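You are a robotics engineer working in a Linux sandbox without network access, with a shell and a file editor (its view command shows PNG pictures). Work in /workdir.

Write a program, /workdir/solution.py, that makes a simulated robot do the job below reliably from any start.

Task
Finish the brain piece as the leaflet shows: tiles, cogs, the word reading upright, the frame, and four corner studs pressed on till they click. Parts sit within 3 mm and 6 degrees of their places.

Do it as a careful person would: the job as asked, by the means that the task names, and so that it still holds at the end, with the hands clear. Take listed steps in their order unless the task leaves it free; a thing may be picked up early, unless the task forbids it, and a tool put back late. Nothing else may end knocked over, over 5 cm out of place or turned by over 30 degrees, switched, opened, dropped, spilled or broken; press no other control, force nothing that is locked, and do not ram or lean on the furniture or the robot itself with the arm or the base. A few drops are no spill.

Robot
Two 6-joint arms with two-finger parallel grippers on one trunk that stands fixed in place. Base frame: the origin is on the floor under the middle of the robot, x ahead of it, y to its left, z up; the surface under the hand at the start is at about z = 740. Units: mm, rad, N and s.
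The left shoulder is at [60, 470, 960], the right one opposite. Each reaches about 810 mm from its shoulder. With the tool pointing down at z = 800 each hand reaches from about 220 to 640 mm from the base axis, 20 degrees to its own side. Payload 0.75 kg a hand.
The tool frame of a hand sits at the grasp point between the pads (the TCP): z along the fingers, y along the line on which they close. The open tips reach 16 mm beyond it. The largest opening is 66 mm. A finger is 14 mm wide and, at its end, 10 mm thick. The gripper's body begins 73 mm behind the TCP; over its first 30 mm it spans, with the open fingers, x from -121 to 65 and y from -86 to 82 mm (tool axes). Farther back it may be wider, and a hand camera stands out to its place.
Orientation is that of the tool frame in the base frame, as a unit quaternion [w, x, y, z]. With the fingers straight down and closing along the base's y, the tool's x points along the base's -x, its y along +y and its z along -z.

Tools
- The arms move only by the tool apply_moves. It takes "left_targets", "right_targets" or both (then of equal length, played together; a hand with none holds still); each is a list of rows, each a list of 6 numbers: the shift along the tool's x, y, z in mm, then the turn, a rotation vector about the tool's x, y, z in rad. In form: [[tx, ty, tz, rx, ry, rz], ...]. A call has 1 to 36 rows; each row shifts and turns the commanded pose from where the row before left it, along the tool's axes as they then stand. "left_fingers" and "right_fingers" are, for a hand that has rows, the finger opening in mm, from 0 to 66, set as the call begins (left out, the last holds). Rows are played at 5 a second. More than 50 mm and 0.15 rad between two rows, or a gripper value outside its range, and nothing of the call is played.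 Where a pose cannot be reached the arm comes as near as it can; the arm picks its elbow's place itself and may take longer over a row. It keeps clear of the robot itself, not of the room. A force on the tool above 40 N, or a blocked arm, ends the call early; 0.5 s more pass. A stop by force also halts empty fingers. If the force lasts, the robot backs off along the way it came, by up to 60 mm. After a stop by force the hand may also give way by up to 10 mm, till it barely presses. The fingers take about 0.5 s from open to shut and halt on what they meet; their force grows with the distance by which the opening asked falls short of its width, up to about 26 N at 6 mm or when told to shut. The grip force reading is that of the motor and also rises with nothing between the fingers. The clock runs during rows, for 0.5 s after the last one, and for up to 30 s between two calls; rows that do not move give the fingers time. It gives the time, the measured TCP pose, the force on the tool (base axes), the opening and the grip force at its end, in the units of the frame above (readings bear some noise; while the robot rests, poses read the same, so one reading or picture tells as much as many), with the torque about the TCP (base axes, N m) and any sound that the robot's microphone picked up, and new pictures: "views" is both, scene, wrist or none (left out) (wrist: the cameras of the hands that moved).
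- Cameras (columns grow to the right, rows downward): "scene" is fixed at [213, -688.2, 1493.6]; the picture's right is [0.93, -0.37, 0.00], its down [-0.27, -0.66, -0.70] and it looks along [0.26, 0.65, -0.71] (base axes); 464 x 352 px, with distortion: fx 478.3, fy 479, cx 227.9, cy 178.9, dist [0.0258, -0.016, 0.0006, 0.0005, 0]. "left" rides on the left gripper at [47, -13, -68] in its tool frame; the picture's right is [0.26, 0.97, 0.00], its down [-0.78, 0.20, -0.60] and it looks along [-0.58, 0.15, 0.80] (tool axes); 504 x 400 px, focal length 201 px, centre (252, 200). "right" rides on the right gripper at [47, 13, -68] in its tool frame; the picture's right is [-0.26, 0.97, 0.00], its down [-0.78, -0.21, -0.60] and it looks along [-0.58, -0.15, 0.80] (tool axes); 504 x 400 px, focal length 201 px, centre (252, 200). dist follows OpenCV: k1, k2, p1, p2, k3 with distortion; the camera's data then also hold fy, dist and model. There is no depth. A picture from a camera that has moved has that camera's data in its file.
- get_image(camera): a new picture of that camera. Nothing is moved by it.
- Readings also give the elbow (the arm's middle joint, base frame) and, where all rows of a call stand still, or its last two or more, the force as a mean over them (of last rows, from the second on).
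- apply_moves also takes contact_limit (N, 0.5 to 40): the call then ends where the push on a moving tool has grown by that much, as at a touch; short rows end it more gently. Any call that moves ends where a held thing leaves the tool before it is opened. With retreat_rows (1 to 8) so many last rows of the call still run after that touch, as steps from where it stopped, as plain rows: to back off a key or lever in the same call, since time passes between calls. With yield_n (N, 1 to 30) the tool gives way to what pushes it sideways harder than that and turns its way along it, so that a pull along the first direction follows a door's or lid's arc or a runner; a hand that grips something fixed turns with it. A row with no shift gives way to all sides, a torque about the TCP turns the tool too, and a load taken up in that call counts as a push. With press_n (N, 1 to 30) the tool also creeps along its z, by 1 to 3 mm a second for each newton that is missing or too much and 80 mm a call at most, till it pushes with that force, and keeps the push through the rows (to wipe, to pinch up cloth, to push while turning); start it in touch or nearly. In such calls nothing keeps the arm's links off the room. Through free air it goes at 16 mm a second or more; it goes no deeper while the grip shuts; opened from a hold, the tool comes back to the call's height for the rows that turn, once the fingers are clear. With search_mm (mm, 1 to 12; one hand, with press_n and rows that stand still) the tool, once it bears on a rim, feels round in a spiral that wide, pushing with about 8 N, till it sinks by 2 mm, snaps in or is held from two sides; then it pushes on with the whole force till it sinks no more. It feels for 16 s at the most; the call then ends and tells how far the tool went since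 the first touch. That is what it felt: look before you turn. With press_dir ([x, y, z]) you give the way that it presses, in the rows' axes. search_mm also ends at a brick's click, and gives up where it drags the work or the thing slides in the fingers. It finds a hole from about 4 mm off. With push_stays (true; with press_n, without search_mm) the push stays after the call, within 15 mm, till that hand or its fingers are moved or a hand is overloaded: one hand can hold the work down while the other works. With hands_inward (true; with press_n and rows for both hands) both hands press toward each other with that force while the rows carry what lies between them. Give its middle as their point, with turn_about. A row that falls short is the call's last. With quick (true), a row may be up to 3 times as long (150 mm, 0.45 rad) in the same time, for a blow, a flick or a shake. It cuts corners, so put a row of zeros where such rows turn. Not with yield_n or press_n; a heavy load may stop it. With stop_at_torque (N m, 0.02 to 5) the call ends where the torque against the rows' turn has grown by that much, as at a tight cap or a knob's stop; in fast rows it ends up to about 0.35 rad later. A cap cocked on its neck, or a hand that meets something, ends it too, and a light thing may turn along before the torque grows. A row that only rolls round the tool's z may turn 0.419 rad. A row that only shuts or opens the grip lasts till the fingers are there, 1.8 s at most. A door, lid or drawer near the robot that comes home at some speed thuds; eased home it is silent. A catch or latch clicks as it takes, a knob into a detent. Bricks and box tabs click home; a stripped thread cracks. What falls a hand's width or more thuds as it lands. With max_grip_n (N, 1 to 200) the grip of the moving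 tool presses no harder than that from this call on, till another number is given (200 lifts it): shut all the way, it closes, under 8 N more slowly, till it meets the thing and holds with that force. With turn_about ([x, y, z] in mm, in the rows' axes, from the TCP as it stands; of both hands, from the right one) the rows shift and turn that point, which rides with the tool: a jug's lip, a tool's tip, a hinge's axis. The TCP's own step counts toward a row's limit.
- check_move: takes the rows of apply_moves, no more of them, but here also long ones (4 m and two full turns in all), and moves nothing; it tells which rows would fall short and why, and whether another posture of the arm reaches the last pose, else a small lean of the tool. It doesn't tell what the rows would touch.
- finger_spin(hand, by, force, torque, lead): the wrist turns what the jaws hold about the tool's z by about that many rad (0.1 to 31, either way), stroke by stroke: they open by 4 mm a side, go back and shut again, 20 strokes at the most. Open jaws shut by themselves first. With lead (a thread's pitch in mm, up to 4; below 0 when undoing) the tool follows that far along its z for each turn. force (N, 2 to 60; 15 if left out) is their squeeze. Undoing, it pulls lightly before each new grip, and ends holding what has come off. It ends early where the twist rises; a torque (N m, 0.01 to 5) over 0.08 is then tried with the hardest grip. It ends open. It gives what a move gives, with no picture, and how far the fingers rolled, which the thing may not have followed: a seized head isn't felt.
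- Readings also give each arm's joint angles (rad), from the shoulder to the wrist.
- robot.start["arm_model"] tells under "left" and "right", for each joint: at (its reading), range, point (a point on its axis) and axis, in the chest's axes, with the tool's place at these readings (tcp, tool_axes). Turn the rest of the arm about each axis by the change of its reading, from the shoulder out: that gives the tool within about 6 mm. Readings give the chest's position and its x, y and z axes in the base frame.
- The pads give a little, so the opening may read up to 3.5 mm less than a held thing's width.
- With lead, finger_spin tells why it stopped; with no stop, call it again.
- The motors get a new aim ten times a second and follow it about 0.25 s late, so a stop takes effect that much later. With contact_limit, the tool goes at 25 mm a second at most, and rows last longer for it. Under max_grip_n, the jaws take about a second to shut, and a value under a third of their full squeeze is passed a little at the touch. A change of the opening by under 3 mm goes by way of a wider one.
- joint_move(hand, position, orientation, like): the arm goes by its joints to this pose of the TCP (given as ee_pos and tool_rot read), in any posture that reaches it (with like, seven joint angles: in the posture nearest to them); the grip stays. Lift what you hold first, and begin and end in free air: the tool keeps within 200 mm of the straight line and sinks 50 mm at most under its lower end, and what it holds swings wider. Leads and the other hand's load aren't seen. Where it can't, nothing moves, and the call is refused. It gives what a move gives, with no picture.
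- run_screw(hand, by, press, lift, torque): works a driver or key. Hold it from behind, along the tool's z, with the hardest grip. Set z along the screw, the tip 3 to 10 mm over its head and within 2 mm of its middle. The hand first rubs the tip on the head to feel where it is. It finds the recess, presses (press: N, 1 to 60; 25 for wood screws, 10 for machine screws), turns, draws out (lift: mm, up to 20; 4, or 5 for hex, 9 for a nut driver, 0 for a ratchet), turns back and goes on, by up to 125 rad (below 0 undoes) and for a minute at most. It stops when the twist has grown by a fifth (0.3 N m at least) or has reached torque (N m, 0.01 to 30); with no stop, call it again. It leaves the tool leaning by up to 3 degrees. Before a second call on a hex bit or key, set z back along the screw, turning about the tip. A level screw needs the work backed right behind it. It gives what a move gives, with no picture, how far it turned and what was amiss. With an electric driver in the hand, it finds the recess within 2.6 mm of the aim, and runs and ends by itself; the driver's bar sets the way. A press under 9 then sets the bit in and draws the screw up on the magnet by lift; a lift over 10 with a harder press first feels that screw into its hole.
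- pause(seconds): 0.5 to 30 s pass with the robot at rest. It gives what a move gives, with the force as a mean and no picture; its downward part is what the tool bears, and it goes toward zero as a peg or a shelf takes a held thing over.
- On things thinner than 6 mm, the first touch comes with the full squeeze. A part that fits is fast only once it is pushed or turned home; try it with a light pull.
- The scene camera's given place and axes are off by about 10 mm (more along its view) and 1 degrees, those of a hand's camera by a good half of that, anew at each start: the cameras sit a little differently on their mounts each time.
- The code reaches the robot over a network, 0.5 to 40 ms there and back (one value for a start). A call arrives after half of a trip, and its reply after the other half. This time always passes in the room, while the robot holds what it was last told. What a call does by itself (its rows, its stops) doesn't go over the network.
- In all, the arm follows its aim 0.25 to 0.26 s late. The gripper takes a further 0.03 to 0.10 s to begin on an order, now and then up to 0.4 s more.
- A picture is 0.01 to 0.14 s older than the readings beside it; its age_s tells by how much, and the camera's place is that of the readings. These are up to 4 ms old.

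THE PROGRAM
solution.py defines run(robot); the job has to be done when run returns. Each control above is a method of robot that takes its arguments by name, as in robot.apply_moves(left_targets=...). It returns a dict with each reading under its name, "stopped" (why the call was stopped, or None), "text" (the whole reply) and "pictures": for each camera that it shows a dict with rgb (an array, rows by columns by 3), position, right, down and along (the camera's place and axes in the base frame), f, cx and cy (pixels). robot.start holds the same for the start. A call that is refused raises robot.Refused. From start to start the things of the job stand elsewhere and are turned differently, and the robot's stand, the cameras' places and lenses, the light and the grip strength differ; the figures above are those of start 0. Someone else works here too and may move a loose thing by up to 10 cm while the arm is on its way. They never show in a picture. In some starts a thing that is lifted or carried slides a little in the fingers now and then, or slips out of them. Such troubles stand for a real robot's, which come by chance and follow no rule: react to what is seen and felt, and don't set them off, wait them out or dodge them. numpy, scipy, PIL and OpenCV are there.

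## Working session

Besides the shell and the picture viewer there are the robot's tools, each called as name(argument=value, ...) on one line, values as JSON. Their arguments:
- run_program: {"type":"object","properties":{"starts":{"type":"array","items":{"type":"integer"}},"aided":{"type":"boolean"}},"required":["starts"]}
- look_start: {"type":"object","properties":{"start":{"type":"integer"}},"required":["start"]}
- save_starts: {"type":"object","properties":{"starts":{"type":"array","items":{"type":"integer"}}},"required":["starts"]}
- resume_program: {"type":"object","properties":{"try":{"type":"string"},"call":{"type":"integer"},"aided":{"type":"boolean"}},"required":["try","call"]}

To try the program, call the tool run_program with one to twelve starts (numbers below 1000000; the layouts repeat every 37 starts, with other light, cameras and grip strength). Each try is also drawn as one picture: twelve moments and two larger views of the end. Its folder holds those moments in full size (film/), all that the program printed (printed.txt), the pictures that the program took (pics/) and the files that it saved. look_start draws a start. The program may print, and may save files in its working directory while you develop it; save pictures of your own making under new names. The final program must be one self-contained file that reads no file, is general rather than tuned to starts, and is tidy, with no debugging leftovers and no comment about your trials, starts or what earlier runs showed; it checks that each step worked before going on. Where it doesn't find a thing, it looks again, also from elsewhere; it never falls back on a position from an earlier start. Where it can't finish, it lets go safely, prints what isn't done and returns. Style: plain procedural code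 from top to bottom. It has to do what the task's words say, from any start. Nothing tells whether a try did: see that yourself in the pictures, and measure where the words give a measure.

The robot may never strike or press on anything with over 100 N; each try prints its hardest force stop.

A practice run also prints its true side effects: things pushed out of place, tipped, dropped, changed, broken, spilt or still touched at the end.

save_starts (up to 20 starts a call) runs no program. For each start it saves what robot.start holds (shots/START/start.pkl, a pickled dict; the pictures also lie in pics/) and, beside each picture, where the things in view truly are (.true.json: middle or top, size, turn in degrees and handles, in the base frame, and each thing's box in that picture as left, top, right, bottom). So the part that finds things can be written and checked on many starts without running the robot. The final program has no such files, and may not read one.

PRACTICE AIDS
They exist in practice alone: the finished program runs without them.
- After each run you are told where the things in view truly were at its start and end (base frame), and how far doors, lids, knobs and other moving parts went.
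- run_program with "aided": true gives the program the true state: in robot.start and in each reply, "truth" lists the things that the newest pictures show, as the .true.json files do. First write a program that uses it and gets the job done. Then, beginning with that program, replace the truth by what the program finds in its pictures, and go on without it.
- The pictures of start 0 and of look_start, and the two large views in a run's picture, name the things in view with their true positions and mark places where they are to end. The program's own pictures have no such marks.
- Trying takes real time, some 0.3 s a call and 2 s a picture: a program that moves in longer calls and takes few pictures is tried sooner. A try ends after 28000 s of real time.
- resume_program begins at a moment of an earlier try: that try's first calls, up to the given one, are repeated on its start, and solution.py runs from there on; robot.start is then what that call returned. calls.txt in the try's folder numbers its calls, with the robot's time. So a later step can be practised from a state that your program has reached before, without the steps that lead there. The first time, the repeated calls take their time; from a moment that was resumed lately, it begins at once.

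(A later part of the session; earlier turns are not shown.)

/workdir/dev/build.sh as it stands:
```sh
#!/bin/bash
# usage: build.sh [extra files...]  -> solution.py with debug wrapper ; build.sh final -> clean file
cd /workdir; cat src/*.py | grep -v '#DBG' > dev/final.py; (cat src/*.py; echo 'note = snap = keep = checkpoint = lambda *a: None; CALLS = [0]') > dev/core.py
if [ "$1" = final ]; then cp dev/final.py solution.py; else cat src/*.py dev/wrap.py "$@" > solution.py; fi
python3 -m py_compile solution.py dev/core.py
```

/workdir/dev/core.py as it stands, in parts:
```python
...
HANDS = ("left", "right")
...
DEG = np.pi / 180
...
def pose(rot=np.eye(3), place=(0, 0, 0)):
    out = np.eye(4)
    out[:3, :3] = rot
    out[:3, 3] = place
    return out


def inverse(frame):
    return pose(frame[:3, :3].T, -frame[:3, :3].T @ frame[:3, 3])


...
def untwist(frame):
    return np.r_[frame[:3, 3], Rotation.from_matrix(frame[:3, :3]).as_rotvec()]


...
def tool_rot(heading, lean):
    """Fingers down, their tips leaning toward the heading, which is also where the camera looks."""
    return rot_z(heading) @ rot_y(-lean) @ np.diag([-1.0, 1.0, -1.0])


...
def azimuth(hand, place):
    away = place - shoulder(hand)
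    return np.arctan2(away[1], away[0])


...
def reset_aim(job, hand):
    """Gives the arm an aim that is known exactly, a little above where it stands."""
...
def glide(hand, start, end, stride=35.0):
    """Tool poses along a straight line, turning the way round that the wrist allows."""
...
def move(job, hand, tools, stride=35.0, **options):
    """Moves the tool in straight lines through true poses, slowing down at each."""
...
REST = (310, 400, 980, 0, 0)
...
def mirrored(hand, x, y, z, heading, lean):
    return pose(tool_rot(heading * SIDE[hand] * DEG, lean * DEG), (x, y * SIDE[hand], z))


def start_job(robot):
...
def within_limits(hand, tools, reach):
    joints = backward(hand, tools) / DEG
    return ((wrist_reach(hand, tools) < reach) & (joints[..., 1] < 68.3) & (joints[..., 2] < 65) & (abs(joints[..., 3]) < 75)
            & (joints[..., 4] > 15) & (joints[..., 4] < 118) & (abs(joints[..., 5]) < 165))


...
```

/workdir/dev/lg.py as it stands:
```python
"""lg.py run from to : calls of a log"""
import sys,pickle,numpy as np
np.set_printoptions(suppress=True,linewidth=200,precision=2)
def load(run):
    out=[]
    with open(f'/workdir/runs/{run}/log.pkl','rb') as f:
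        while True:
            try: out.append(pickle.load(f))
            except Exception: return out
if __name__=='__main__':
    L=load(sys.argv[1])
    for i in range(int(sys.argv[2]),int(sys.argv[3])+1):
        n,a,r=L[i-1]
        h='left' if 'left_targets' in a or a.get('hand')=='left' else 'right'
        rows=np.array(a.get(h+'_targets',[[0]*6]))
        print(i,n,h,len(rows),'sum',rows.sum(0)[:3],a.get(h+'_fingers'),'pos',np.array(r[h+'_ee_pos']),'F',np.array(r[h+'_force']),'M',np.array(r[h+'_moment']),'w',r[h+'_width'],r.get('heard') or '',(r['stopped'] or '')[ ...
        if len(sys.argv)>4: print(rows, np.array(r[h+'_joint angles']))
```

```bash
cd /workdir; awk -F'|' '$1>=461 && $1<=531' runs/016_start30/notes.txt| cut -c1-200 | grep -v held | head -90; python3 dev/lg.py 016_start30 514 520 v | cut -c1-400 | head -50
```

```text
461|749|983   inspect stud True 0.62 [252.13 134.65 747.91] tilt 180 yaw 0 False
461|749|988   plan left final False gap 5 rough False tip 0 lean 40 30 reach 494 511 [312.86 137.73 767.58]
461|749|988   travel left 0 [250.13 127.18 814.07]
462|760|995   hover 0.80 n 54 [-0.12  0.37  0.47] [ 0.3   0.08 -0.05]
463|761|997   hover 0.88 n 54 [-0.28 -0.46  0.12] [-0.66 -0.   -0.01]
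463|761|997     lower 29.4 push 4.9 [-0.24  0.55] 0.42 [-0.39  4.33  1.05  0.51  0.04 -0.39] tilt 0.5
463|761|997   closed w 29.2 of 19.0 [18.48 -0.64 22.84] 0.0
466|765|1000   SETBACK 1
466|765|1002   travel left 0 [300.86 124.69 832.04]
468|773|1010   inspect stud True 0.62 [252.16 135.23 748.24] tilt 180 yaw -0 False
468|773|1014   plan left final False gap 5 rough False tip 0 lean 45 25 reach 507 486 [254.   108.57 762.5 ]
468|773|1014   travel left 0 [260.82 132.86 813.67]
469|783|1020   hover 0.84 n 54 [0.39 0.24 0.21] [ 0.14 -0.28 -0.01]
470|785|1022   hover 0.84 n 56 [-0.29  0.08 -0.37] [0.15 0.69 0.24]
470|785|1022     lower 21.3 push 0.5 [-0.07 -3.16] -0.15 [-0.92  2.66  1.23 -0.15 -0.44  0.04] tilt 0.7
471|786|1023     lower 17.3 push -1.2 [-1.43 -1.34] -0.16 [-0.4   2.08  1.5  -0.03 -0.39  0.01] tilt 0.2
472|787|1023     lower 13.1 push -0.4 [-0.28  0.  ] 0.10 [-0.44  2.31  0.07  0.03 -0.4   0.01] tilt 0.3
473|787|1024     lower 8.2 push 1.3 [0.66 0.25] 0.02 [-0.36  2.92 -0.36  0.06 -0.41  0.  ] tilt 0.5
474|788|1025     lower 4.9 push 0.3 [ 1.25 -0.02] 0.25 [ 0.49  2.63 -0.69 -0.1  -0.36  0.02] tilt 0.5
475|789|1025     lower 1.3 push -1.4 [0.09 0.04] 0.13 [-0.06  2.    1.04 -0.12 -0.39 -0.05] tilt 0.0
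476|790|1026     lower -0.3 push -0.0 [ 0.38 -0.24] 0.02 [ 0.24  2.52 -1.22 -0.08 -0.17 -0.03] tilt 0.1
478|792|1027   closed w 18.1 of 19.0 [-0.32  0.53 -0.5 ] 24.0
479|793|1030   travel left 0 [254.   108.57 782.5 ]
480|800|1038     lower 22.9 push -1.5 [ 0.06 -5.03] -0.37 [-0.05  1.92  1.58  0.11 -0.38 -0.01] tilt 0.4
481|801|1038     lower 16.4 push 0.1 [ 1.03 -3.9 ] -0.45 [-0.09  2.51  0.89 -0.02 -0.39 -0.  ] tilt 0.5
482|802|1039     lower 11.2 push -0.6 [-0.02 -0.4 ] -0.13 [ 0.11  2.22  0.94  0.12 -0.39 -0.02] tilt 0.3
483|803|1040     lower 8.5 push 2.5 [-1.65 -0.13] -0.03 [-0.34  3.46  1.2   0.3  -0.33 -0.08] tilt 0.6
484|803|1041     lower 8.3 push 3.6 [-2.03  0.03] 0.11 [-0.22  3.99  1.48  0.45 -0.29 -0.11] tilt 0.7
485|804|1042     lower 8.2 push 2.4 [-2.08 -0.06] 0.19 [-0.25  3.66  1.42  0.43 -0.25 -0.11] tilt 0.8
486|805|1043     lower 8.1 push 3.6 [-2.08 -0.06] 0.19 [-0.27  4.23  1.64  0.47 -0.26 -0.17] tilt 0.8
487|806|1043     lower 8.1 push 1.6 [-2.08 -0.06] 0.19 [-0.51  3.57  1.52  0.44 -0.24 -0.12] tilt 0.8
488|806|1044     lower 8.0 push 3.2 [-2.12 -0.16] 0.19 [-0.5   4.29  1.78  0.42 -0.22 -0.15] tilt 0.8
489|807|1045     lower 8.0 push 1.3 [-2.12 -0.16] 0.19 [-0.28  3.66  1.58  0.47 -0.18 -0.15] tilt 0.8
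490|808|1046     lower 8.1 push 1.8 [-1.99 -0.1 ] 0.19 [-0.36  3.94  1.51  0.49 -0.2  -0.18] tilt 0.8
491|809|1047     lower 8.1 push 1.1 [-2.03 -0.2 ] 0.19 [-0.61  3.75  1.52  0.46 -0.19 -0.1 ] tilt 0.8
492|810|1048     lower 8.0 push -0.5 [-2.03 -0.2 ] 0.10 [-0.61  3.17  1.24  0.47 -0.2  -0.17] tilt 0.8
493|810|1049     lower 8.0 push 0.9 [-2.03 -0.2 ] 0.10 [-0.89  3.71  1.53  0.49 -0.17 -0.13] tilt 0.8
494|811|1049     lower 7.9 push 1.3 [-2.07 -0.29] 0.10 [-0.94  3.95  1.65  0.49 -0.15 -0.12] tilt 0.8
495|812|1050     lower 7.9 push -0.2 [-2.07 -0.29] 0.10 [-0.74  3.43  1.57  0.5  -0.14 -0.16] tilt 0.8
496|813|1051     lower 7.8 push -0.6 [-2.07 -0.29] 0.10 [-0.5   3.22  1.27  0.45 -0.1  -0.14] tilt 0.8
497|814|1052     lower 7.8 push -0.2 [-2.07 -0.29] 0.10 [-0.98  3.37  1.38  0.51 -0.1  -0.12] tilt 0.8
498|814|1053     lower 7.8 push -0.4 [-2.11 -0.38] 0.10 [-1.05  3.27  1.32  0.47 -0.1  -0.16] tilt 0.8
499|815|1054     lower 7.7 push -0.3 [-2.11 -0.38] 0.09 [-0.88  3.27  1.23  0.5  -0.13 -0.12] tilt 0.7
500|816|1055     lower 7.7 push 0.7 [-2.11 -0.38] 0.09 [-0.99  3.67  1.75  0.52 -0.09 -0.1 ] tilt 0.7
501|817|1056     lower 7.6 push -0.9 [-2.11 -0.38] 0.09 [-0.49  3.05  1.56  0.53 -0.06 -0.14] tilt 0.7
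502|817|1056     lower 7.6 push 0.6 [-2.15 -0.48] 0.09 [-0.7   3.62  1.65  0.55 -0.1  -0.15] tilt 0.7
503|818|1057     lower 7.6 push 0.3 [-2.15 -0.48] 0.09 [-0.92  3.53  1.64  0.51 -0.07 -0.11] tilt 0.7
504|819|1058     lower 7.3 push -0.4 [-2.06 -0.52] 0.09 [-0.77  3.28  1.38  0.52  0.   -0.14] tilt 0.7
505|820|1059     lower 7.3 push 1.0 [-2.06 -0.52] 0.09 [ 0.05  3.81  1.66  0.54 -0.05 -0.13] tilt 0.7
506|820|1060     lower 7.3 push 0.9 [-2.06 -0.52] 0.09 [-0.92  3.81  1.74  0.53 -0.06 -0.17] tilt 0.7
507|821|1061     lower 7.2 push -0.1 [-2.1  -0.61] 0.09 [-0.8   3.49  1.82  0.55 -0.02 -0.14] tilt 0.7
508|822|1061     lower 7.2 push -1.0 [-2.1  -0.61] 0.09 [-1.04  3.09  1.47  0.52 -0.01 -0.17] tilt 0.7
509|823|1062     lower 7.2 push -0.3 [-2.1  -0.61] 0.09 [-0.87  3.33  1.46  0.53 -0.05 -0.15] tilt 0.7
513|828|1067   travel left 0 [299.98  94.98 838.33]
515|833|1074   inspect stud True 0.73 [255.01 115.43 750.1 ] tilt 90 yaw 0 False
515|833|1076   plan left final False gap 5 rough False tip 0 lean 25 45 reach 328 494 [262.9 120.  761.7]
515|833|1076   travel left 0 [255.07 122.95 812.3 ]
516|843|1083   hover 0.93 n 44 [ 0.47 -0.28  0.65] [-0.02  0.19 -0.01]
517|845|1085   hover 0.88 n 26 [ 0.05 -0.39  0.22] [-0.07  0.22 -0.04]
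517|845|1085     lower 88.9 push -5.1 [-13.   -32.57] 8.20 [-0.1   1.41  1.63 -0.11 -0.43 -0.09] tilt 3.2
517|845|1085   closed w 29.2 of 19.0 [-20.88  41.66  83.41] 0.1
520|849|1088   SETBACK 2
520|849|1088   travel left 0 [306.21  97.16 832.33]
522|858|1097   inspect stud True 0.84 [255.1  115.45 750.41] tilt 90 yaw 0 False
522|858|1098   plan left final False gap 5 rough False tip 0 lean 25 45 reach 327 494 [262.9 120.  761.7]
522|858|1098   travel left 0 [255.05 122.97 812.61]
523|868|1104   hover 0.87 n 44 [ 0.56 -0.25  1.25] [-0.15  0.48  0.05]
524|870|1107   hover 0.91 n 27 [-0.09 -0.28 -0.01] [-0.06  0.14  0.03]
524|870|1107     lower 88.7 push -3.7 [-12.41 -31.73] 8.04 [-0.44  1.97  1.74 -0.1  -0.45 -0.09] tilt 3.5
524|870|1107   closed w 29.0 of 19.0 [-21.32  41.13  82.93] 0.0
527|874|1109   SETBACK 3
527|874|1110   travel left 0 [291.4  145.87 836.89]
529|882|1118   inspect stud True 0.66 [255.78 113.6  748.9 ] tilt 0 yaw -0 False
529|882|1118   plan left final True gap 5 rough False tip 0 lean 0 0 reach 410 506 [282.83  17.01 793.7 ]
529|882|1119   travel left 0 [258.25 111.13 810.85]
530|886|1122   hover 0.57 n 36 [-0.56 -0.66  0.42] [-0.03  0.11 -0.05]
531|889|1125   hover 0.45 n 36 [-0.06  1.45  0.36] [-0.22  0.04  0.21]
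531|889|1125     lower 91.7 push -3.2 [-16.75 -29.73] 8.26 [-0.02  2.09  1.97 -0.13 -0.43 -0.11] tilt 7.3
531|889|1125   closed w 29.0 of 19.0 [ 29.66 -33.39  87.01] 0.0
514 apply_moves left 9 sum [ 15.75  44.66 -21.94] 66.0 pos [320.4 105.4 910.3] F [  9.1 -15.6  -1.2] M [ 0.39  0.19 -0.01] w 66.1  
[[ 15.04  13.87 -23.09  -0.06  -0.06   0.04]
 [ 14.3   14.65 -23.07  -0.06  -0.06   0.04]
 [ -5.16   5.35   7.75   0.03  -0.1   -0.03]
 [ -4.59   5.37   8.07   0.02  -0.1   -0.03]
 [ -2.5    2.98   5.26   0.01  -0.06  -0.01]
 [ -1.03   1.79   2.38   0.    -0.03  -0.01]
 [ -0.31   0.64   0.76   0.    -0.01  -0.  ]
 [ -0.    -0.     0.     0.    -0.     0.  ]
 [  0.     0.     0.     0.    -0.     0.  ]] [ 0.99  0.35  0.    1.61 -0.11  1.12 -0.77]
515 apply_moves left 9 sum [-10.32 -96.32   9.8 ] None pos [232.7 124.7 889.3] F [  5.8 -12.4   0.7] M [ 0.43  0.06 -0.05] w 66.1  
[[ -0.36  -4.47 -27.44  -0.04  -0.01   0.05]
 [ -0.77  -3.23 -27.61  -0.04  -0.01   0.05]
 [ -2.44 -32.41  30.96   0.05   0.03  -0.03]
 [ -3.97 -28.35  16.44   0.03   0.    -0.04]
 [ -2.18 -16.79  10.43   0.02   0.    -0.02]
 [ -0.52  -8.31   5.25   0.01   0.    -0.01]
 [ -0.09  -2.75   1.76   0.     0.    -0.  ]
 [  0.     0.     0.    -0.     0.    -0.  ]
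 [  0.     0.     0.    -0.     0.    -0.  ]] [ 1.17  0.22  0.    1.89 -0.13  1.02 -0.56]
516 apply_moves left 35 sum [-9.47 36.65 22.57] 66.0 pos [278.3 141.7 876.6] F [ 2.5 -2.2  7.5] M [ 0.3   0.27 -0.21] w 66.1  
[[  9.47  12.17 -26.51  -0.05   0.01   0.01]
 [  9.89  13.48 -25.71  -0.05   0.01   0.01]
 [  1.99   3.31   3.03   0.01   0.03  -0.13]
 [ -0.16  -0.26   2.65   0.01   0.03  -0.12]
 [ -0.02   0.62   2.67   0.01   0.03  -0.12]
 [ -0.15   0.62   2.68   0.01   0.03  -0.12]
 [ -0.28   0.61   2.69   0.02   0.03  -0.12]
 [ -0.41   0.59   2.7    0.02   0.03  -0.12]
 [ -0.53   0.56   2.7    0.02   0.02  -0.12]
 [ -0.65   0.53   2.7    0.02   0.02  -0.12]
 [ -0.76   0.48   2.69   0.02   0.02  -0.12]
 [ -0.86   0.44   2.68   0.03   0.02  -0.12]
 [  0.94   1.96   7.05   0.03   0.03  -0.12]
 [ -1.     0.31   2.64   0.03   0.02  -0.12]
 [ -1.07   0.26   2.62   0.03   0.02  -0.12]
 [ -0.21  -1.95 -12.18   0.06  -0.    -0.11]
 [ -1.26   0.17   2.59   0.03   0.02  -0.12]
 [ -1.31   0.1    2.57   0.04   0.02  -0.12]
 [ -1.35   0.03   2.55   0.04   0.02  -0.12]
 [ -1.38  -0.05   2.52   0.04   0.02  -0.12]
 [ -1.39  -0.13   2.49   0.04   0.02  -0.11]
 [ -1.4   -0.2    2.46   0.04   0.02  -0.11]
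 [ -1.4   -0.28   2.44   0.05   0.02  -0.11]
 [ -1.38  -0.36   2.41   0.05   0.02  -0.11]
 [  1.3    1.15   3.37   0.05   0.02  -0.1 ]
 [ -1.32  -0.51   2.36   0.05   0.02  -0.11]
 [ -1.28  -0.59   2.35   0.05   0.01  -0.11]
 [ -0.59  -0.36   1.51   0.03   0.01  -0.07]
 [ -0.44  -0.22   0.63   0.02   0.    -0.03]
```

```bash
cd /workdir; python3 - <<'E'
import pickle
f=open('runs/016_start30/log.pkl','rb'); L=[]
try:
    while 1: L.append(pickle.load(f))
except EOFError: pass
for i in (461,462,463,514,515,516,517,530,531):
    n,a,r=L[i-1]
    print(i,n,r['text'][:900].replace('\n',' | '))
    print()
E
```

```text
461 apply_moves time: 749.3 | left_ee_pos: [226.7, 105.8, 830.5] | left_tool_rot: [-0.005, 0.527, 0.85, 0.016] | left_force: [-5.3, 12.4, 0.8] | left_mean force: [-5.3, 12.85, 1.06] | left_moment: [-0.3, -0.25, -0.1] | left_width: 65.9 | left_grasp_force: 0.0 | left_joint angles: [1.152, 0.389, 0.0, 1.843, -0.026, 0.934, 0.059] | left_elbow: [127.6, 313.4, 1214.1] | right_ee_pos: [306.0, -392.2, 990.9] | right_tool_rot: [-0.004, 0.0, 1.0, 0.027] | right_force: [-1.5, -1.0, -5.3] | right_mean force: [-1.99, -0.73, -5.5] | right_moment: [0.13, -0.31, 0.0] | right_width: 66.1 | right_grasp_force: 0.0 | right_joint angles: [0.264, -0.309, 0.0, 2.128, 0.058, 1.319, 0.248] | right_elbow: [26.8, -479.2, 1264.7] | left joints allow a turn about the tool's z of: [2.967, -2.967] | chest position: [0.1, -0.2, 960.1] | chest axes: [[1.0, 0.0, 0.0], [0.0, 1.0, 0.0], [0.0, 0.0, 1.0]]

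462 apply_moves time: 760.1 | left_ee_pos: [251.7, 134.5, 817.5] | left_tool_rot: [0.281, -0.545, 0.758, 0.222] | left_force: [-0.1, -5.5, 4.9] | left_mean force: [0.89, -4.86, 4.87] | left_moment: [0.38, -0.04, 0.04] | left_width: 65.9 | left_grasp_force: 0.1 | left_joint angles: [1.248, 0.738, 0.0, 1.459, -0.386, 1.581, 2.618] | left_elbow: [138.1, 238.7, 1141.7] | right_ee_pos: [306.6, -392.1, 992.3] | right_tool_rot: [-0.003, 0.0, 1.0, 0.028] | right_force: [0.6, -0.4, -2.2] | right_mean force: [0.3, -0.06, -2.17] | right_moment: [0.1, -0.14, 0.01] | right_width: 66.1 | right_grasp_force: 0.1 | right_joint angles: [0.264, -0.309, 0.0, 2.122, 0.058, 1.319, 0.248] | right_elbow: [26.8, -479.2, 1264.7] | left joints allow a turn about the tool's z of: [1.745, -0.349] | chest position: [0.1, -0.2, 960.1] | chest axes: [[1.0, 0.0, 0.0], [0.0, 1.0, 0.0], [0.0, 0.0, 1.0]]

463 apply_moves time: 761.2 | left_ee_pos: [251.9, 134.0, 798.1] | left_tool_rot: [0.279, -0.54, 0.76, 0.227] | left_force: [-1.1, 5.8, 9.0] | left_moment: [-0.1, 0.64, 0.01] | left_width: 29.2 | left_grasp_force: 0.0 | left_joint angles: [1.248, 0.784, 0.0, 1.447, -0.386, 1.555, 2.618] | left_elbow: [138.2, 230.7, 1130.6] | left hand out of reach, approached as far as the arm can: row 2 (row 2: the arm would meet the robot's body; short by 5.0 mm and 0.0 rad) | right_ee_pos: [306.6, -392.1, 992.4] | right_tool_rot: [-0.003, 0.0, 1.0, 0.028] | right_force: [0.0, 0.5, -1.1] | right_moment: [0.05, -0.16, 0.05] | right_width: 66.1 | right_grasp_force: 0.0 | right_joint angles: [0.264, -0.309, 0.0, 2.122, 0.058, 1.321, 0.248] | right_elbow: [26.8, -479.2, 1264.7] | left joints allow a turn about the tool's z of: [1.745, 0.0] | chest position: [0.1, -0.2, 960.1] | chest axes: [[1.0, 0.0, 0.0], [0.0, 1.0, 0.0],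 [0.0, 0.0, 1.0]]

514 apply_moves time: 830.4 | left_ee_pos: [320.4, 105.4, 910.3] | left_tool_rot: [0.036, 0.783, 0.619, 0.045] | left_force: [9.1, -15.6, -1.2] | left_mean force: [8.06, -14.01, -0.38] | left_moment: [0.39, 0.19, -0.01] | left_width: 66.1 | left_grasp_force: 0.1 | left_joint angles: [0.993, 0.346, 0.0, 1.613, -0.108, 1.124, -0.768] | left_elbow: [146.9, 337.4, 1220.5] | right_ee_pos: [306.6, -392.1, 993.5] | right_tool_rot: [-0.002, 0.0, 1.0, 0.028] | right_force: [0.3, 0.8, -0.8] | right_mean force: [0.07, 0.07, -0.02] | right_moment: [-0.02, -0.01, 0.03] | right_width: 66.1 | right_grasp_force: 0.1 | right_joint angles: [0.264, -0.312, 0.0, 2.121, 0.056, 1.321, 0.25] | right_elbow: [27.0, -481.6, 1266.1] | left joints allow a turn about the tool's z of: [2.269, -3.84] | chest position: [0.1, -0.2, 960.1] | chest axes: [[1.0, 0.0, 0.0], [0.0, 1.0, 0.0], [0.0, 0.0, 1.0]]

515 apply_moves time: 832.8 | left_ee_pos: [232.7, 124.7, 889.3] | left_tool_rot: [0.026, 0.782, 0.62, 0.052] | left_force: [5.8, -12.4, 0.7] | left_mean force: [6.11, -12.24, 0.0] | left_moment: [0.43, 0.06, -0.05] | left_width: 66.1 | left_grasp_force: 0.1 | left_joint angles: [1.166, 0.216, 0.0, 1.888, -0.134, 1.019, -0.564] | left_elbow: [107.3, 357.4, 1241.1] | right_ee_pos: [306.6, -392.1, 993.5] | right_tool_rot: [-0.002, 0.0, 1.0, 0.028] | right_force: [0.2, 0.2, -0.5] | right_mean force: [0.12, -0.13, -0.01] | right_moment: [-0.01, -0.02, 0.02] | right_width: 66.1 | right_grasp_force: 0.0 | right_joint angles: [0.264, -0.312, 0.0, 2.121, 0.056, 1.321, 0.25] | right_elbow: [27.0, -481.6, 1266.1] | left joints allow a turn about the tool's z of: [2.443, -3.491] | chest position: [0.1, -0.2, 960.1] | chest axes: [[1.0, 0.0, 0.0], [0.0, 1.0, 0.0], [0.0, 0.0, 1.0]]

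516 apply_moves time: 842.9 | left_ee_pos: [278.3, 141.7, 876.6] | left_tool_rot: [-0.121, -0.597, 0.773, -0.177] | left_force: [2.5, -2.2, 7.5] | left_mean force: [2.46, -1.78, 6.85] | left_moment: [0.3, 0.27, -0.21] | left_width: 66.1 | left_grasp_force: 0.0 | left_joint angles: [0.853, 0.12, 0.0, 2.149, 0.492, 0.579, 1.792] | left_elbow: [122.2, 397.6, 1251.6] | right_ee_pos: [306.6, -392.1, 993.5] | right_tool_rot: [-0.002, 0.0, 1.0, 0.028] | right_force: [0.2, -0.6, -0.2] | right_mean force: [-0.33, -0.16, -0.12] | right_moment: [0.0, -0.01, 0.0] | right_width: 66.1 | right_grasp_force: 0.1 | right_joint angles: [0.264, -0.312, 0.0, 2.121, 0.056, 1.321, 0.25] | right_elbow: [27.0, -481.6, 1266.1] | left joints allow a turn about the tool's z of: [4.712, -1.222] | chest position: [0.1, -0.2, 960.1] | chest axes: [[1.0, 0.0, 0.0], [0.0, 1.0, 0.0], [0.0, 0.0, 1.0]]

517 apply_moves time: 845.0 | left_ee_pos: [282.0, 140.9, 848.2] | left_tool_rot: [-0.12, -0.593, 0.776, -0.176] | left_force: [2.1, -1.9, 4.9] | left_mean force: [3.24, -1.88, 6.24] | left_moment: [0.23, 0.3, -0.23] | left_width: 29.2 | left_grasp_force: 0.1 | left_joint angles: [0.846, 0.195, 0.0, 2.164, 0.567, 0.506, 1.689] | left_elbow: [139.9, 383.5, 1243.3] | right_ee_pos: [306.6, -392.1, 993.5] | right_tool_rot: [-0.002, 0.0, 1.0, 0.028] | right_force: [0.5, -0.1, -1.1] | right_mean force: [0.42, 0.19, -0.17] | right_moment: [-0.02, -0.02, -0.01] | right_width: 66.1 | right_grasp_force: 0.0 | right_joint angles: [0.264, -0.312, 0.0, 2.121, 0.056, 1.321, 0.25] | right_elbow: [27.0, -481.6, 1266.1] | left joints allow a turn about the tool's z of: [4.712, -1.396] | chest position: [0.1, -0.2, 960.1] | chest axes: [[1.0, 0.0, 0.0], [0.0, 1.0, 0.0], [0.0, 0.0, 1.0]]

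530 apply_moves time: 886.5 | left_ee_pos: [285.1, 130.3, 878.1] | left_tool_rot: [0.051, 0.479, 0.876, 0.03] | left_force: [1.6, -2.9, 5.5] | left_mean force: [0.85, -3.38, 6.0] | left_moment: [0.42, 0.1, 0.02] | left_width: 66.0 | left_grasp_force: 0.0 | left_joint angles: [1.037, 0.276, 0.0, 1.841, -0.126, 0.97, 0.103] | left_elbow: [130.9, 348.4, 1232.7] | right_ee_pos: [306.5, -392.0, 993.5] | right_tool_rot: [-0.002, 0.0, 1.0, 0.028] | right_force: [0.6, 0.0, 0.5] | right_mean force: [0.17, 0.05, -0.43] | right_moment: [-0.02, -0.02, 0.02] | right_width: 66.1 | right_grasp_force: 0.1 | right_joint angles: [0.264, -0.312, 0.0, 2.121, 0.056, 1.323, 0.25] | right_elbow: [27.0, -481.6, 1266.1] | left joints allow a turn about the tool's z of: [3.142, -2.967] | chest position: [0.1, -0.2, 960.1] | chest axes: [[1.0, 0.0, 0.0], [0.0, 1.0, 0.0], [0.0, 0.0, 1.0]]

531 apply_moves time: 888.6 | left_ee_pos: [288.8, 122.8, 851.9] | left_tool_rot: [0.056, 0.479, 0.876, 0.023] | left_force: [1.6, -2.6, 5.9] | left_mean force: [2.14, -2.63, 6.23] | left_moment: [0.43, 0.12, -0.06] | left_width: 29.0 | left_grasp_force: 0.0 | left_joint angles: [1.035, 0.339, 0.0, 1.847, -0.124, 0.887, 0.106] | left_elbow: [139.1, 338.2, 1222.7] | right_ee_pos: [306.5, -392.0, 993.5] | right_tool_rot: [-0.002, 0.0, 1.0, 0.028] | right_force: [-0.4, 0.4, -0.4] | right_mean force: [-0.23, 0.19, -0.04] | right_moment: [-0.01, 0.02, 0.0] | right_width: 66.1 | right_grasp_force: 0.1 | right_joint angles: [0.264, -0.312, 0.0, 2.121, 0.056, 1.323, 0.25] | right_elbow: [27.0, -481.6, 1266.1] | left joints allow a turn about the tool's z of: [3.142, -2.967] | chest position: [0.1, -0.2, 960.1] | chest axes: [[1.0, 0.0, 0.0], [0.0, 1.0, 0.0], [0.0, 0.0, 1.0]]
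```

```bash
cd /workdir; cat > dev/oor.py <<'E'
import pickle,sys,glob,re
for d in sorted(sum((glob.glob('runs/%s*'%p) for p in sys.argv[1:]),[])):
    try: f=open(d+'/log.pkl','rb')
    except: continue
    L=[]
    try:
        while 1: L.append(pickle.load(f))
    except EOFError: pass
    for i,(n,a,r) in enumerate(L):
        t=r.get('text','')
        for line in re.split(r'\n| \| ',t):
            if 'out of reach' in line or 'short' in line:
                h='left' if line.startswith('left') else 'right'
                print(d[5:],i+1,r[h+'_ee_pos'],r[h+'_joint angles'],line[line.find(':'):][:200])
E
python3 dev/oor.py 015 016 014 013| cut -c1-330 | head -40
```

```text
016_start15 611 [592.8, 91.4, 797.0] [0.634, 0.904, 0.0, 1.148, -0.115, 0.476, 0.197] : row 1 (row 1: the arm can't take that pose from this posture; short by 0.0 mm and 0.07 rad)
016_start19 641 [589.5, 38.9, 798.1] [0.661, 1.019, 0.0, 0.909, 0.136, 0.602, -0.188] : row 1 (row 1: the arm can't take that pose from this posture; short by 0.0 mm and 0.07 rad)
016_start2 455 [547.3, 136.1, 794.1] [0.569, 0.991, 0.0, 0.855, 0.099, 1.204, -0.778] : row 1 (row 1: the arm can't take that pose from this posture; short by 0.0 mm and 0.052 rad)
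016_start28 594 [535.1, -39.3, 796.7] [0.833, 1.094, 0.0, 0.766, -0.07, 0.67, 0.11] : row 1 (row 1: the arm is stretched; short by 0.0 mm and 0.052 rad)
016_start3 105 [407.6, -65.2, 800.5] [0.909, 1.239, 0.0, 0.384, -0.134, 1.876, -0.316] : row 6 (row 6: joint 2 at its end (1 is at the shoulder); short by 9.0 mm and 0.017 rad)
016_start3 114 [383.7, -108.3, 850.7] [0.892, 1.206, 0.0, 0.368, -0.157, 2.194, -0.41] : row 5 (row 5: joint 2, 5 at its end (1 is at the shoulder); short by 22.0 mm and 0.087 rad)
016_start3 115 [380.5, -112.6, 848.9] [0.894, 1.183, 0.0, 0.429, -0.155, 2.18, -0.407] : row 1 (row 1: joint 5 at its end (1 is at the shoulder); short by 35.0 mm and 0.122 rad)
016_start3 118 [373.0, -120.7, 849.5] [0.894, 1.155, 0.0, 0.503, -0.154, 2.187, -0.407] : row 1 (row 1: joint 5 at its end (1 is at the shoulder); short by 19.0 mm and 0.087 rad)
016_start3 119 [373.1, -120.7, 852.3] [0.894, 1.157, 0.0, 0.49, -0.154, 2.199, -0.408] : row 1 (row 1: joint 5 at its end (1 is at the shoulder); short by 38.0 mm and 0.017 rad)
016_start3 120 [370.2, -124.5, 849.6] [0.892, 1.143, 0.0, 0.538, -0.152, 2.185, -0.405] : row 1 (row 1: joint 5 at its end (1 is at the shoulder); short by 40.0 mm and 0.105 rad)
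016_start3 121 [369.8, -125.4, 853.9] [0.892, 1.131, 0.0, 0.548, -0.155, 2.189, -0.414] : row 1 (row 1: joint 5 at its end (1 is at the shoulder); short by 23.0 mm and 0.105 rad)
016_start3 124 [358.7, -142.0, 853.0] [0.89, 1.087, 0.0, 0.677, -0.157, 2.189, -0.417] : row 1 (row 1: joint 5 at its end (1 is at the shoulder); short by 8.0 mm and 0.035 rad)
016_start3 125 [357.9, -149.4, 900.9] [0.876, 0.946, 0.0, 0.771, -0.145, 2.189, -0.386] : row 2 (row 2: joint 5 at its end (1 is at the shoulder); short by 24.0 mm and 0.035 rad)
016_start3 158 [366.1, -142.0, 904.2] [0.881, 0.962, 0.0, 0.709, -0.169, 2.187, -0.346] : row 4 (row 4: joint 5 at its end (1 is at the shoulder); short by 21.0 mm and 0.052 rad)
016_start3 159 [366.2, -142.2, 904.3] [0.881, 0.962, 0.0, 0.71, -0.173, 2.187, -0.349] : row 1 (row 1: joint 5 at its end (1 is at the shoulder); short by 40.0 mm and 0.087 rad)
016_start3 160 [365.8, -143.1, 905.2] [0.881, 0.963, 0.0, 0.707, -0.173, 2.194, -0.358] : row 1 (row 1: joint 5 at its end (1 is at the shoulder); short by 14.0 mm and 0.122 rad)
016_start3 161 [365.3, -143.6, 904.4] [0.883, 0.96, 0.0, 0.716, -0.175, 2.19, -0.36] : row 1 (row 1: joint 5 at its end (1 is at the shoulder); short by 13.0 mm and 0.122 rad)
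016_start3 163 [361.8, -145.0, 899.7] [0.876, 0.96, 0.0, 0.738, -0.147, 2.185, -0.278] : row 1 (row 1: joint 5 at its end (1 is at the shoulder); short by 3.0 mm and 0.052 rad)
016_start3 169 [372.4, -156.6, 949.4] [0.869, 0.508, 0.0, 1.244, -0.183, 1.656, -3.056] : row 8 (row 8: joint 6 at its end (1 is at the shoulder); short by 8.0 mm and 0.14 rad)
016_start3 170 [372.0, -155.9, 949.4] [0.871, 0.51, 0.0, 1.243, -0.185, 1.656, -3.056] : row 1 (row 1: joint 6 at its end (1 is at the shoulder); short by 8.0 mm and 0.14 rad)
016_start3 171 [371.6, -155.5, 949.4] [0.873, 0.51, 0.0, 1.241, -0.185, 1.658, -3.056] : row 1 (row 1: joint 6 at its end (1 is at the shoulder); short by 4.0 mm and 0.122 rad)
016_start3 172 [363.2, -156.0, 880.8] [0.866, 0.428, 0.0, 1.59, -0.148, 1.196, -3.054] : row 3 (row 3: joint 6 at its end (1 is at the shoulder); short by 27.0 mm and 0.122 rad)
016_start3 174 [341.6, -129.7, 913.3] [0.897, 0.241, 0.0, 1.773, -0.049, 0.922, 3.051] : row 26 (row 26: joint 6 at its end (1 is at the shoulder); short by 12.0 mm and 0.14 rad)
016_start3 175 [341.7, -129.4, 913.4] [0.897, 0.241, 0.0, 1.773, -0.047, 0.92, 3.051] : row 1 (row 1: joint 6 at its end (1 is at the shoulder); short by 4.0 mm and 0.122 rad)
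016_start3 178 [337.3, -120.1, 954.7] [0.925, 0.223, 0.0, 1.646, -0.063, 1.098, 3.06] : row 2 (row 2: joint 6 at its end (1 is at the shoulder); short by 34.0 mm and 0.017 rad)
016_start3 306 [412.5, -30.2, 825.2] [0.923, 1.236, 0.0, 0.276, -0.08, 1.827, -0.363] : row 1 (row 1: joint 2 at its end (1 is at the shoulder); short by 11.0 mm and 0.017 rad)
016_start3 928 [350.0, -78.1, 796.2] [1.082, 0.956, 0.0, 0.942, 0.01, 0.956, 0.019] : row 1 (row 1: the arm can't take that pose from this posture; short by 0.0 mm and 0.052 rad)
016_start30 463 [251.9, 134.0, 798.1] [1.248, 0.784, 0.0, 1.447, -0.386, 1.555, 2.618] : row 2 (row 2: the arm would meet the robot's body; short by 5.0 mm and 0.0 rad)
016_start30 468 [222.0, 112.4, 837.5] [1.155, 0.36, 0.0, 1.866, -0.023, 0.949, -0.213] : row 4 (row 4: the arm would meet the robot's body; short by 5.0 mm and 0.0 rad)
016_start9 595 [548.8, 76.3, 796.9] [0.668, 0.922, 0.0, 1.031, 0.044, 0.808, -0.159] : row 1 (row 1: the arm can't take that pose from this posture; short by 0.0 mm and 0.052 rad)
```

```bash
cd /workdir; grep -v '    lower\|    feel' runs/016_start3/notes.txt | awk -F'|' '$1>=60 && $1<=345' | cut -c1-190
```

```text
66|138|198   closed w 16.3 of 17.0 [ 0.65 -0.12  0.72] 23.5
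67|140|200   held 0.78 n 48 w 16.3 [ 0.12  0.37 -0.22] [-0.9   0.01 -0.82]
67|140|201   travel left 0 [418.76 -29.42 813.31]
68|146|208   held 0.84 n 48 w 16.3 [-0.04 -0.6   0.29] [0.09 0.   0.07]
68|146|208   panel 0.92 n 119 [ 0.2  -0.05  0.17] [ 0.04  0.02 -0.01] [466.72   2.07]
81|156|223   held 0.70 n 33 w 16.3 [-0.02  0.18  0.17] [ 0.34 -0.12 -0.45]
81|156|223   left 2.3 tilt 0.2 [-0.36 -0.16  2.29]
84|160|228   travel left 0 [310. 400. 980.]
86|166|233   travel right 0 [389.97   4.23 849.08]
88|172|240   panel 0.88 n 781 [ 0.17 -0.1  -0.14] [-0.03  0.13  0.05] [467.05   1.97]
88|172|241   check 0.49 n 116 False lift 2.7 [-1.68  0.46  1.3   1.06  8.31  1.75] [0.49 0.49 0.42 0.48]
88|172|241   SETBACK 1
88|172|241   plan right final True gap 5 rough False tip 0 lean 2 10 reach 568 539 [420.61 -29.04 779.42]
88|172|241   travel right 0 [422.03 -24.18 829.9 ]
89|175|245   hover 0.65 n 54 [0.14 0.29 0.78] [-0.46  0.06  0.27]
90|176|247   hover 0.60 n 54 [ 0.11 -0.96  0.45] [-0.21  0.08 -0.02]
99|184|255   closed w 16.4 of 17.0 [ 0.06  0.55 -1.44] 23.1
100|186|259   slid? 0.35 -> 0.56
100|186|259   held 0.56 n 52 w 16.4 [  1.16 -12.68  -0.57] [-2.31 -0.36 -0.07]
100|186|259   travel right 0 [421.81 -25.46 810.79]
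101|189|263   slid? 0.40 -> 0.73
101|189|263   held 0.73 n 56 w 16.4 [  0.18 -17.57  -0.82] [-2.89 -0.74  5.97]
101|189|263   panel 0.93 n 191 [0.08 0.4  0.1 ] [-0.03  0.03  0.04] [467.16   2.42]
101|189|264   travel right 300 [423.16 -18.52 814.96]
102|192|268   held 0.82 n 56 w 16.4 [ 0.1  -0.02 -0.06] [ 0.   -0.12 -0.4 ]
102|192|269   panel slid? 0.53 -> 0.90
102|192|269   panel 0.90 n 168 [3.76 3.59 0.33] [-0.05  0.08  0.45] [470.52   6.58]
102|192|269   travel right 400 [426.58 -14.8  814.59]
103|196|274   held 0.81 n 56 w 16.4 [-0.01 -0.06  0.18] [ 0.01  0.06 -0.21]
103|196|274   panel 0.93 n 132 [-0.04  0.13  0.22] [-0.09  0.1  -0.11] [470.7    6.63]
104|198|276   held 0.83 n 56 w 16.4 [-0.01 -0.06  0.17] [ 0.14  0.19 -0.28]
104|198|276   left 22.9 tilt 0.3 [-50.17  18.42  22.83]
106|200|280   held 0.77 n 56 w 16.4 [-0.02 -0.01  0.2 ] [ 0.33 -0.03 -0.45]
106|200|280   left 17.7 tilt 4.1 [-35.05  12.63  16.93]
110|206|288   held 0.77 n 39 w 16.3 [-0.02 -0.5   0.08] [-0.15 -0.   -0.25]
110|206|288   left 6.7 tilt 13.4 [-3.84  3.09  4.14]
112|208|291   travel right 300 [426.9  -14.57 813.24]
113|212|295   held 0.76 n 26 w 16.3 [0.01 0.08 0.22] [ 0.33  0.45 -0.45]
113|212|296   panel 0.83 n 81 [0.4  0.5  0.63] [-0.5   0.26  0.02] [471.49   7.65]
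113|212|296   travel right 600 [428.15 -13.58 812.7 ]
114|213|299   held 0.72 n 26 w 16.3 [-0.03  0.22  0.1 ] [ 0.18  0.02 -0.07]
114|213|299   panel 0.91 n 87 [-1.45 -2.12 -0.19] [0.05 0.09 0.17] [469.86   5.68]
114|213|299   travel right 600 [426.6  -15.65 812.6 ]
115|214|301   held 0.82 n 56 w 16.3 [-0.06  0.13  0.27] [-0.04 -0.04 -0.01]
115|214|302   panel 0.93 n 69 [1.85 2.91 0.47] [-0.2   0.11 -0.07] [472.08   8.73]
116|216|304   held 0.81 n 56 w 16.3 [-0.04 -0.02  0.16] [-0.01  0.   -0.02]
116|216|304   left 68.2 tilt 13.3 [-99.77  30.78  65.62]
118|217|306   travel right 800 [428.67 -12.64 812.62]
119|218|308   held 0.78 n 56 w 16.3 [ 0.02 -0.01  0.15] [-0.03 -0.08  0.07]
119|218|308   panel 0.94 n 97 [-3.12 -3.64 -0.03] [ 0.18 -0.08 -0.03] [468.83   4.78]
119|218|309   travel right 740 [425.35 -16.54 812.7 ]
120|219|311   held 0.76 n 56 w 16.3 [ 0.05 -0.05 -0.02] [-0.01  0.01 -0.04]
120|219|311   panel 0.94 n 97 [-0.91 -0.58 -0.63] [-0.06  0.08 -0.15] [468.36   4.  ]
120|219|311   travel right 800 [424.85 -17.23 812.66]
121|220|313   held 0.77 n 56 w 16.3 [0.05 0.01 0.05] [ 0.   -0.04  0.02]
121|220|313   panel 0.94 n 107 [-0.38 -0.02 -0.72] [0.01 0.05 0.03] [468.01   3.98]
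122|222|315   held 0.78 n 56 w 16.3 [ 0.01 -0.02  0.05] [-0.01  0.01 -0.  ]
122|222|315   left 76.5 tilt 17.1 [-110.94   35.13   73.21]
124|223|318   travel right 0 [ 367.75 -134.56  792.18]
125|225|321   held 0.80 n 56 w 16.3 [0.07 0.03 0.06] [-0.05 -0.1   0.1 ]
158|250|350   SETBACK 2
158|250|351   travel right 0 [343.65 -98.47 838.73]
160|253|355   inspect teal tile True 0.92 [ 366.83 -136.46  749.03] tilt 90 yaw -30 False
160|253|356   plan right final False gap 5 rough False tip 0 lean 15 45 reach 396 542 [ 314.   -135.89  765.04]
160|253|356   travel right 200 [ 363.   -142.99  812.77]
162|257|360   hover 0.94 n 40 [-0.42 -0.27  0.17] [0.01 0.06 0.04]
164|262|365   hover 0.89 n 48 [ 0.3  -1.17 -0.69] [0.15 0.34 0.57]
164|262|365   closed w 26.5 of 17.0 [-25.77  29.06  51.45] 0.1
167|268|369   SETBACK 3
167|268|369   travel right 0 [ 327.72 -106.56  831.13]
169|275|377   inspect teal tile True 0.83 [ 364.91 -137.41  752.74] tilt 90 yaw -32 False
169|275|378   plan right final False gap 5 rough False tip 0 lean 20 40 reach 376 494 [ 367.95 -147.43  771.77]
169|275|378   travel right 400 [ 360.24 -144.91  815.77]
173|285|387   hover 0.90 n 90 [ 1.78  1.35 -0.77] [0.58 0.33 1.17]
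175|292|393   hover 0.85 n 77 [-1.66 -2.59 -0.29] [-0.04  0.65 -1.72]
175|292|393   closed w 27.2 of 17.0 [-60.54  22.33 144.29] 0.0
178|295|395   SETBACK 4
178|295|396   travel right 0 [385.3  -92.87 834.25]
180|302|404   inspect teal tile True 0.75 [ 365.78 -137.23  754.99] tilt 90 yaw -30 False
180|302|405   plan right final False gap 5 rough False tip 0 lean 20 40 reach 377 494 [ 367.95 -147.43  771.77]
180|302|405   travel right 0 [ 361.31 -144.85  818.02]
181|309|410   hover 0.90 n 70 [-0.96 -1.47 -4.16] [ 0.25  0.25 -0.07]
182|311|413   hover 0.83 n 60 [0.18 0.16 0.47] [-0.01  0.21 -0.08]
192|319|420   closed w 16.2 of 17.0 [ 0.69 -0.13  0.26] 22.7
193|320|423   held 0.70 n 57 w 16.2 [ 0.05 -1.1   0.5 ] [ 0.9  -0.03 -2.07]
193|320|423   travel right 0 [ 367.95 -147.43  791.77]
195|332|435   slid? 0.53 -> 0.60
195|332|435   held 0.53 n 61 w 16.2 [-0.07 -3.22  0.2 ] [-0.12 -0.01 -0.26]
205|341|445   travel right 0 [ 328.33 -107.02  839.19]
207|348|452   inspect teal tile True 0.86 [ 372.02 -150.38  753.89] tilt 90 yaw -31 False
207|348|454   plan right final False gap 2.5 rough False tip 0 lean 5 5 reach 443 430 [ 363.04 -142.2   769.94]
207|348|454   travel right 0 [ 373.8  -151.45  819.33]
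208|355|459   hover 0.85 n 90 [ 0.44 -0.53 -0.57] [0.66 0.37 1.8 ]
209|357|461   hover 0.87 n 90 [-0.1  -0.21  1.18] [-0.44 -0.15  0.22]
220|366|470   closed w 16.6 of 17.0 [ 1.07 -0.04 -0.5 ] 23.7
221|367|472   held 0.84 n 64 w 16.6 [ 0.04 -0.94  0.23] [-0.47  0.11  0.58]
221|367|472   travel right 0 [ 363.04 -142.2   789.94]
222|373|479   held 0.86 n 64 w 16.6 [0.01 0.05 0.2 ] [ 0.05  0.01 -0.11]
233|382|489   travel right 0 [335.85 -98.47 835.27]
235|387|495   inspect teal tile True 0.86 [ 361.09 -145.27  753.98] tilt 90 yaw -30 False
235|387|495   plan right final False gap 5 rough False tip 0 lean 20 40 reach 368 494 [ 367.95 -147.43  771.77]
235|387|496   travel right 0 [ 356.68 -152.92  817.01]
236|396|502   hover 0.91 n 70 [-0.3  -1.21 -2.16] [-0.06  0.01 -0.01]
237|398|504   hover 0.78 n 59 [-0.01 -0.16  1.12] [-0.02 -0.19 -0.19]
248|406|512   closed w 16.4 of 17.0 [ 0.82  0.   -0.79] 23.1
249|408|515   held 0.69 n 58 w 16.4 [-0.07  1.3   0.33] [ 0.34 -0.04 -0.77]
249|408|515   travel right 0 [ 367.95 -147.43  791.77]
251|420|525   held 0.56 n 60 w 16.4 [ 0.04  0.31 -0.16] [ 0.2  -0.06 -0.36]
261|429|535   travel right 0 [372.12 -96.65 841.12]
263|437|543   inspect teal tile True 0.80 [ 375.39 -147.86  754.34] tilt 90 yaw 0 False
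263|437|545   plan right final False gap 5 rough False tip 0 lean 45 25 reach 457 536 [ 366.54 -136.14  769.76]
263|437|545   travel right 0 [ 368.14 -142.57  817.27]
264|443|549   hover 0.83 n 70 [ 0.11 -0.99 -0.55] [ 0.17 -0.86  0.65]
265|445|552   hover 0.89 n 70 [0.12 0.26 1.2 ] [ 0.42 -0.56 -0.26]
275|453|559   closed w 16.6 of 17.0 [-0.25  0.14 -0.07] 23.2
276|454|561   held 0.79 n 58 w 16.6 [ 0.28  0.69 -0.96] [-2.15 -0.19  1.08]
276|454|562   travel right 0 [ 366.54 -136.14  789.76]
277|461|568   held 0.93 n 51 w 16.6 [-0.13  0.62 -0.56] [ 0.55  0.2  -0.55]
288|471|578   travel right 0 [ 330.68 -109.16  840.63]
290|476|583   inspect teal tile True 0.84 [ 363.58 -141.38  754.33] tilt 0 yaw 60 False
290|476|584   plan right final True gap 5 rough False tip 0 lean 0 0 reach 451 575 [422.44 -24.53 778.1 ]
290|476|584   travel right 0 [ 365.32 -138.34  821.03]
291|479|586   hover 0.93 n 90 [ 0.08  0.24 -0.61] [ 1.01 -0.59 -0.82]
292|481|588   hover 0.88 n 90 [0.31 0.34 0.45] [ 0.19 -0.61  0.1 ]
303|490|595   closed w 16.2 of 17.0 [-0.4  -0.52 -0.82] 23.1
304|492|598   held 0.98 n 51 w 16.2 [ 0.72 -1.11  0.3 ] [-0.01 -0.1  -0.54]
304|492|598   travel right 0 [422.71 -23.66 810.06]
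305|495|602   held 0.86 n 52 w 16.2 [0.34 0.04 0.43] [ 0.2  -0.11 -0.24]
305|495|602   panel 0.93 n 188 [0.5  0.32 0.08] [-0.04  0.08 -0.16] [468.64   4.17]
305|495|602   travel right 0 [423.31 -23.19 809.81]
306|496|604   held 0.76 n 52 w 16.2 [ 0.3  -0.49  0.08] [-0.26 -0.05  0.17]
306|496|606   panel slid? 0.14 -> 0.31
306|496|606   panel 0.31 n 193 [-17.11 -10.02   0.34] [ 0.14 -0.    1.04] [451.19  -4.94]
306|496|607   travel right 0 [314.13 -19.47 783.46]
307|502|612   held 0.82 n 52 w 16.2 [-0.07  0.62 -0.19] [ 0.24  0.18 -0.2 ]
310|506|614   SETBACK 5
310|506|615   travel right 0 [256.69   3.98 872.11]
312|511|626   inspect teal tile False 0.11 [296.9  -33.89 746.58] tilt 90 yaw 0 False
312|511|626   SETBACK 6
312|511|626   travel right 0 [ 310. -400.  980.]
330|563|670   panel 0.91 n 903 [-1.99 -1.84 -0.17] [ 0.07  0.05 -0.17] [466.58   1.93]
330|563|676 SURVEY [466.58   1.93] 165.64630403412542 [('teal bar', '0.93', 472, 386), ('teal bar', '0.91', 532, 316), ('red bar', '0.87', 430, -244), ('red bar', '0.78', 626, -182), ('word'
330|563|677   travel right 0 [296.54  -4.03 831.15]
332|574|685   inspect teal tile True 0.74 [299.78 -54.76 748.87] tilt 90 yaw -177 False
332|574|686   plan right final False gap 5 rough False tip 0 lean 30 40 reach 391 549 [ 314.   -113.21  765.21]
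332|574|687   travel right 0 [300.27 -65.88 810.15]
333|581|691   hover 0.93 n 70 [-0.6  -0.73 -1.41] [-0.06 -0.68 -0.18]
334|583|693   hover 0.67 n 40 [-0.1   0.73 -0.08] [ 0.08  0.28 -0.15]
342|589|698   closed w 16.7 of 17.0 [-1.32  1.66  0.11] 23.4
343|590|700   slid? 0.45 -> 0.55
343|590|700   held 0.45 n 33 w 16.7 [-0.11 -0.23  0.42] [1.56 0.24 0.1 ]
343|590|701   travel right 0 [ 314.   -113.21  785.21]
344|596|706   held 0.62 n 31 w 16.7 [-0.26  0.1   0.22] [ 0.21 -0.39 -0.19]
```

```bash
cd /workdir; cat dev/only.py | head -30; cat > dev/x8.py <<'E'

def run(robot):
    import re
    job = start_job(robot)
    rng = np.random.default_rng(1)
    for hand in HANDS:
        move(job, hand, [mirrored(hand, *REST)])
        reset_aim(job, hand)
    out = []
    hand = 'left'
    for n in range(260):
        y = rng.uniform(-120, 420); z = rng.uniform(765, 860); lean = rng.choice([0, 0, 15, 30, 45]) * DEG
        far = np.array([400, y, z])
        heading = azimuth(hand, np.array([260, y, z])) + rng.uniform(-150, 150) * DEG
        rot = tool_rot(heading, lean)
        tools = [pose(rot, (x, y, z)) for x in np.arange(330, 120, -8.0)]
        ok = within_limits(hand, np.array(tools), 600)
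        if not ok[:8].all(): continue
        path = glide(hand, job[hand]['aim'], tools[0], 150)
        path = path[len(path)//8::max(len(path)//7,1)][:8] + tools
        rows, at = [], job[hand]['aim']
        for t in path:
            rows.append([float(v) for v in untwist(inverse(at) @ t)]); at = t
        rows = rows[:36]
        try:
            r = robot.check_move(left_targets=rows)
        except robot.Refused as e:
            print('refused', e); continue
        out.append((path[:36], r['text']))
        if n < 6: print(r['text'])
    pickle.dump(out, open('body.pkl', 'wb'))
E
dev/build.sh dev/x8.py
```

```text
ONLY = (0, 1, 2, 3, 4)
```

run_program(starts=[30], aided=true)

```text
start 30: the program ran to its end; ended at 18 s after 203 calls; force stops 0; side effects: none; picture: runs/017_start30/film.png
truly, at the start (base frame, mm): mounted brain panel middle [360.0, -69.0, 764.0], turned -4.0 degrees; teal flower tile middle [347.0, 110.0, 754.0], turned -13.0 degrees; red flower tile middle [576.0, -141.0, 754.0], turned -136.0 degrees; large cog middle [502.0, 258.0, 750.0], turned 155.0 degrees; small cog middle [381.0, -395.0, 750.0], turned 174.0 degrees; word block middle [519.0, -6.0, 753.0], turned 74.0 degrees; teal frame bar middle [506.0, 168.0, 755.0], turned -1.0 degrees; red frame bar middle [526.0, -446.0, 755.0], turned 145.0 degrees; teal frame bar middle [359.0, 300.0, 754.0], turned 162.0 degrees; red frame bar middle [620.0, -355.0, 753.0], turned -180.0 degrees; corner stud middle [247.0, 140.0, 748.0], turned 28.0 degrees; corner stud middle [562.0, 38.0, 754.0], turned -20.0 degrees; corner stud middle [565.0, -76.0, 754.0], turned 177.0 degrees; corner stud middle [356.0, -323.0, 754.0], turned -106.0 degrees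; gray project board middle [428.0, -99.0, 743.0], turned -92.0 degrees; brain piece leaflet middle [712.0, -100.0, 873.0], turned -90.0 degrees
truly, at the end (base frame, mm): mounted brain panel middle [360.0, -69.0, 764.0], turned -4.0 degrees; teal flower tile middle [347.0, 110.0, 754.0], turned -13.0 degrees; red flower tile middle [576.0, -141.0, 754.0], turned -136.0 degrees; large cog middle [502.0, 258.0, 750.0], turned 155.0 degrees; small cog middle [381.0, -395.0, 750.0], turned 174.0 degrees; word block middle [519.0, -6.0, 753.0], turned 74.0 degrees; teal frame bar middle [506.0, 168.0, 755.0], turned -1.0 degrees; red frame bar middle [526.0, -446.0, 755.0], turned 145.0 degrees; teal frame bar middle [359.0, 300.0, 754.0], turned 162.0 degrees; red frame bar middle [620.0, -355.0, 753.0], turned -180.0 degrees; corner stud middle [247.0, 140.0, 748.0], turned 28.0 degrees; corner stud middle [562.0, 38.0, 754.0], turned -20.0 degrees; corner stud middle [565.0, -76.0, 754.0], turned 177.0 degrees; corner stud middle [356.0, -323.0, 754.0], turned -106.0 degrees; gray project board middle [428.0, -99.0, 743.0], turned -92.0 degrees
every row is in reach
left hand would fall short: row 20, 21, 22, 23, 24, 25, 26, 27, 28, 29, 30, 31, 32 (row 20: the arm would meet the robot's body; short by 4.0 mm and 0.0 rad; no clear posture reaches the last pose from here)
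left hand would fall short: row 21, 22, 23, 24, 25, 26, 27, 28, 29, 30 (row 21: the arm would meet the robot's body; short by 4.0 mm and 0.0 rad; no clear posture reaches the last pose from here)
left hand would fall short: row 21, 22, 23, 24, 25, 26, 27, 28, 29, 30, 31, 32 (row 21: the arm would meet the robot's body; short by 9.0 mm and 0.0 rad; no clear posture reaches the last pose from here)
left hand would fall short: row 21, 22, 23, 24, 25, 26, 27, 28, 29, 30, 31 (row 21: the arm would meet the robot's body; short by 9.0 mm and 0.0 rad; no clear posture reaches the last pose from here)
```

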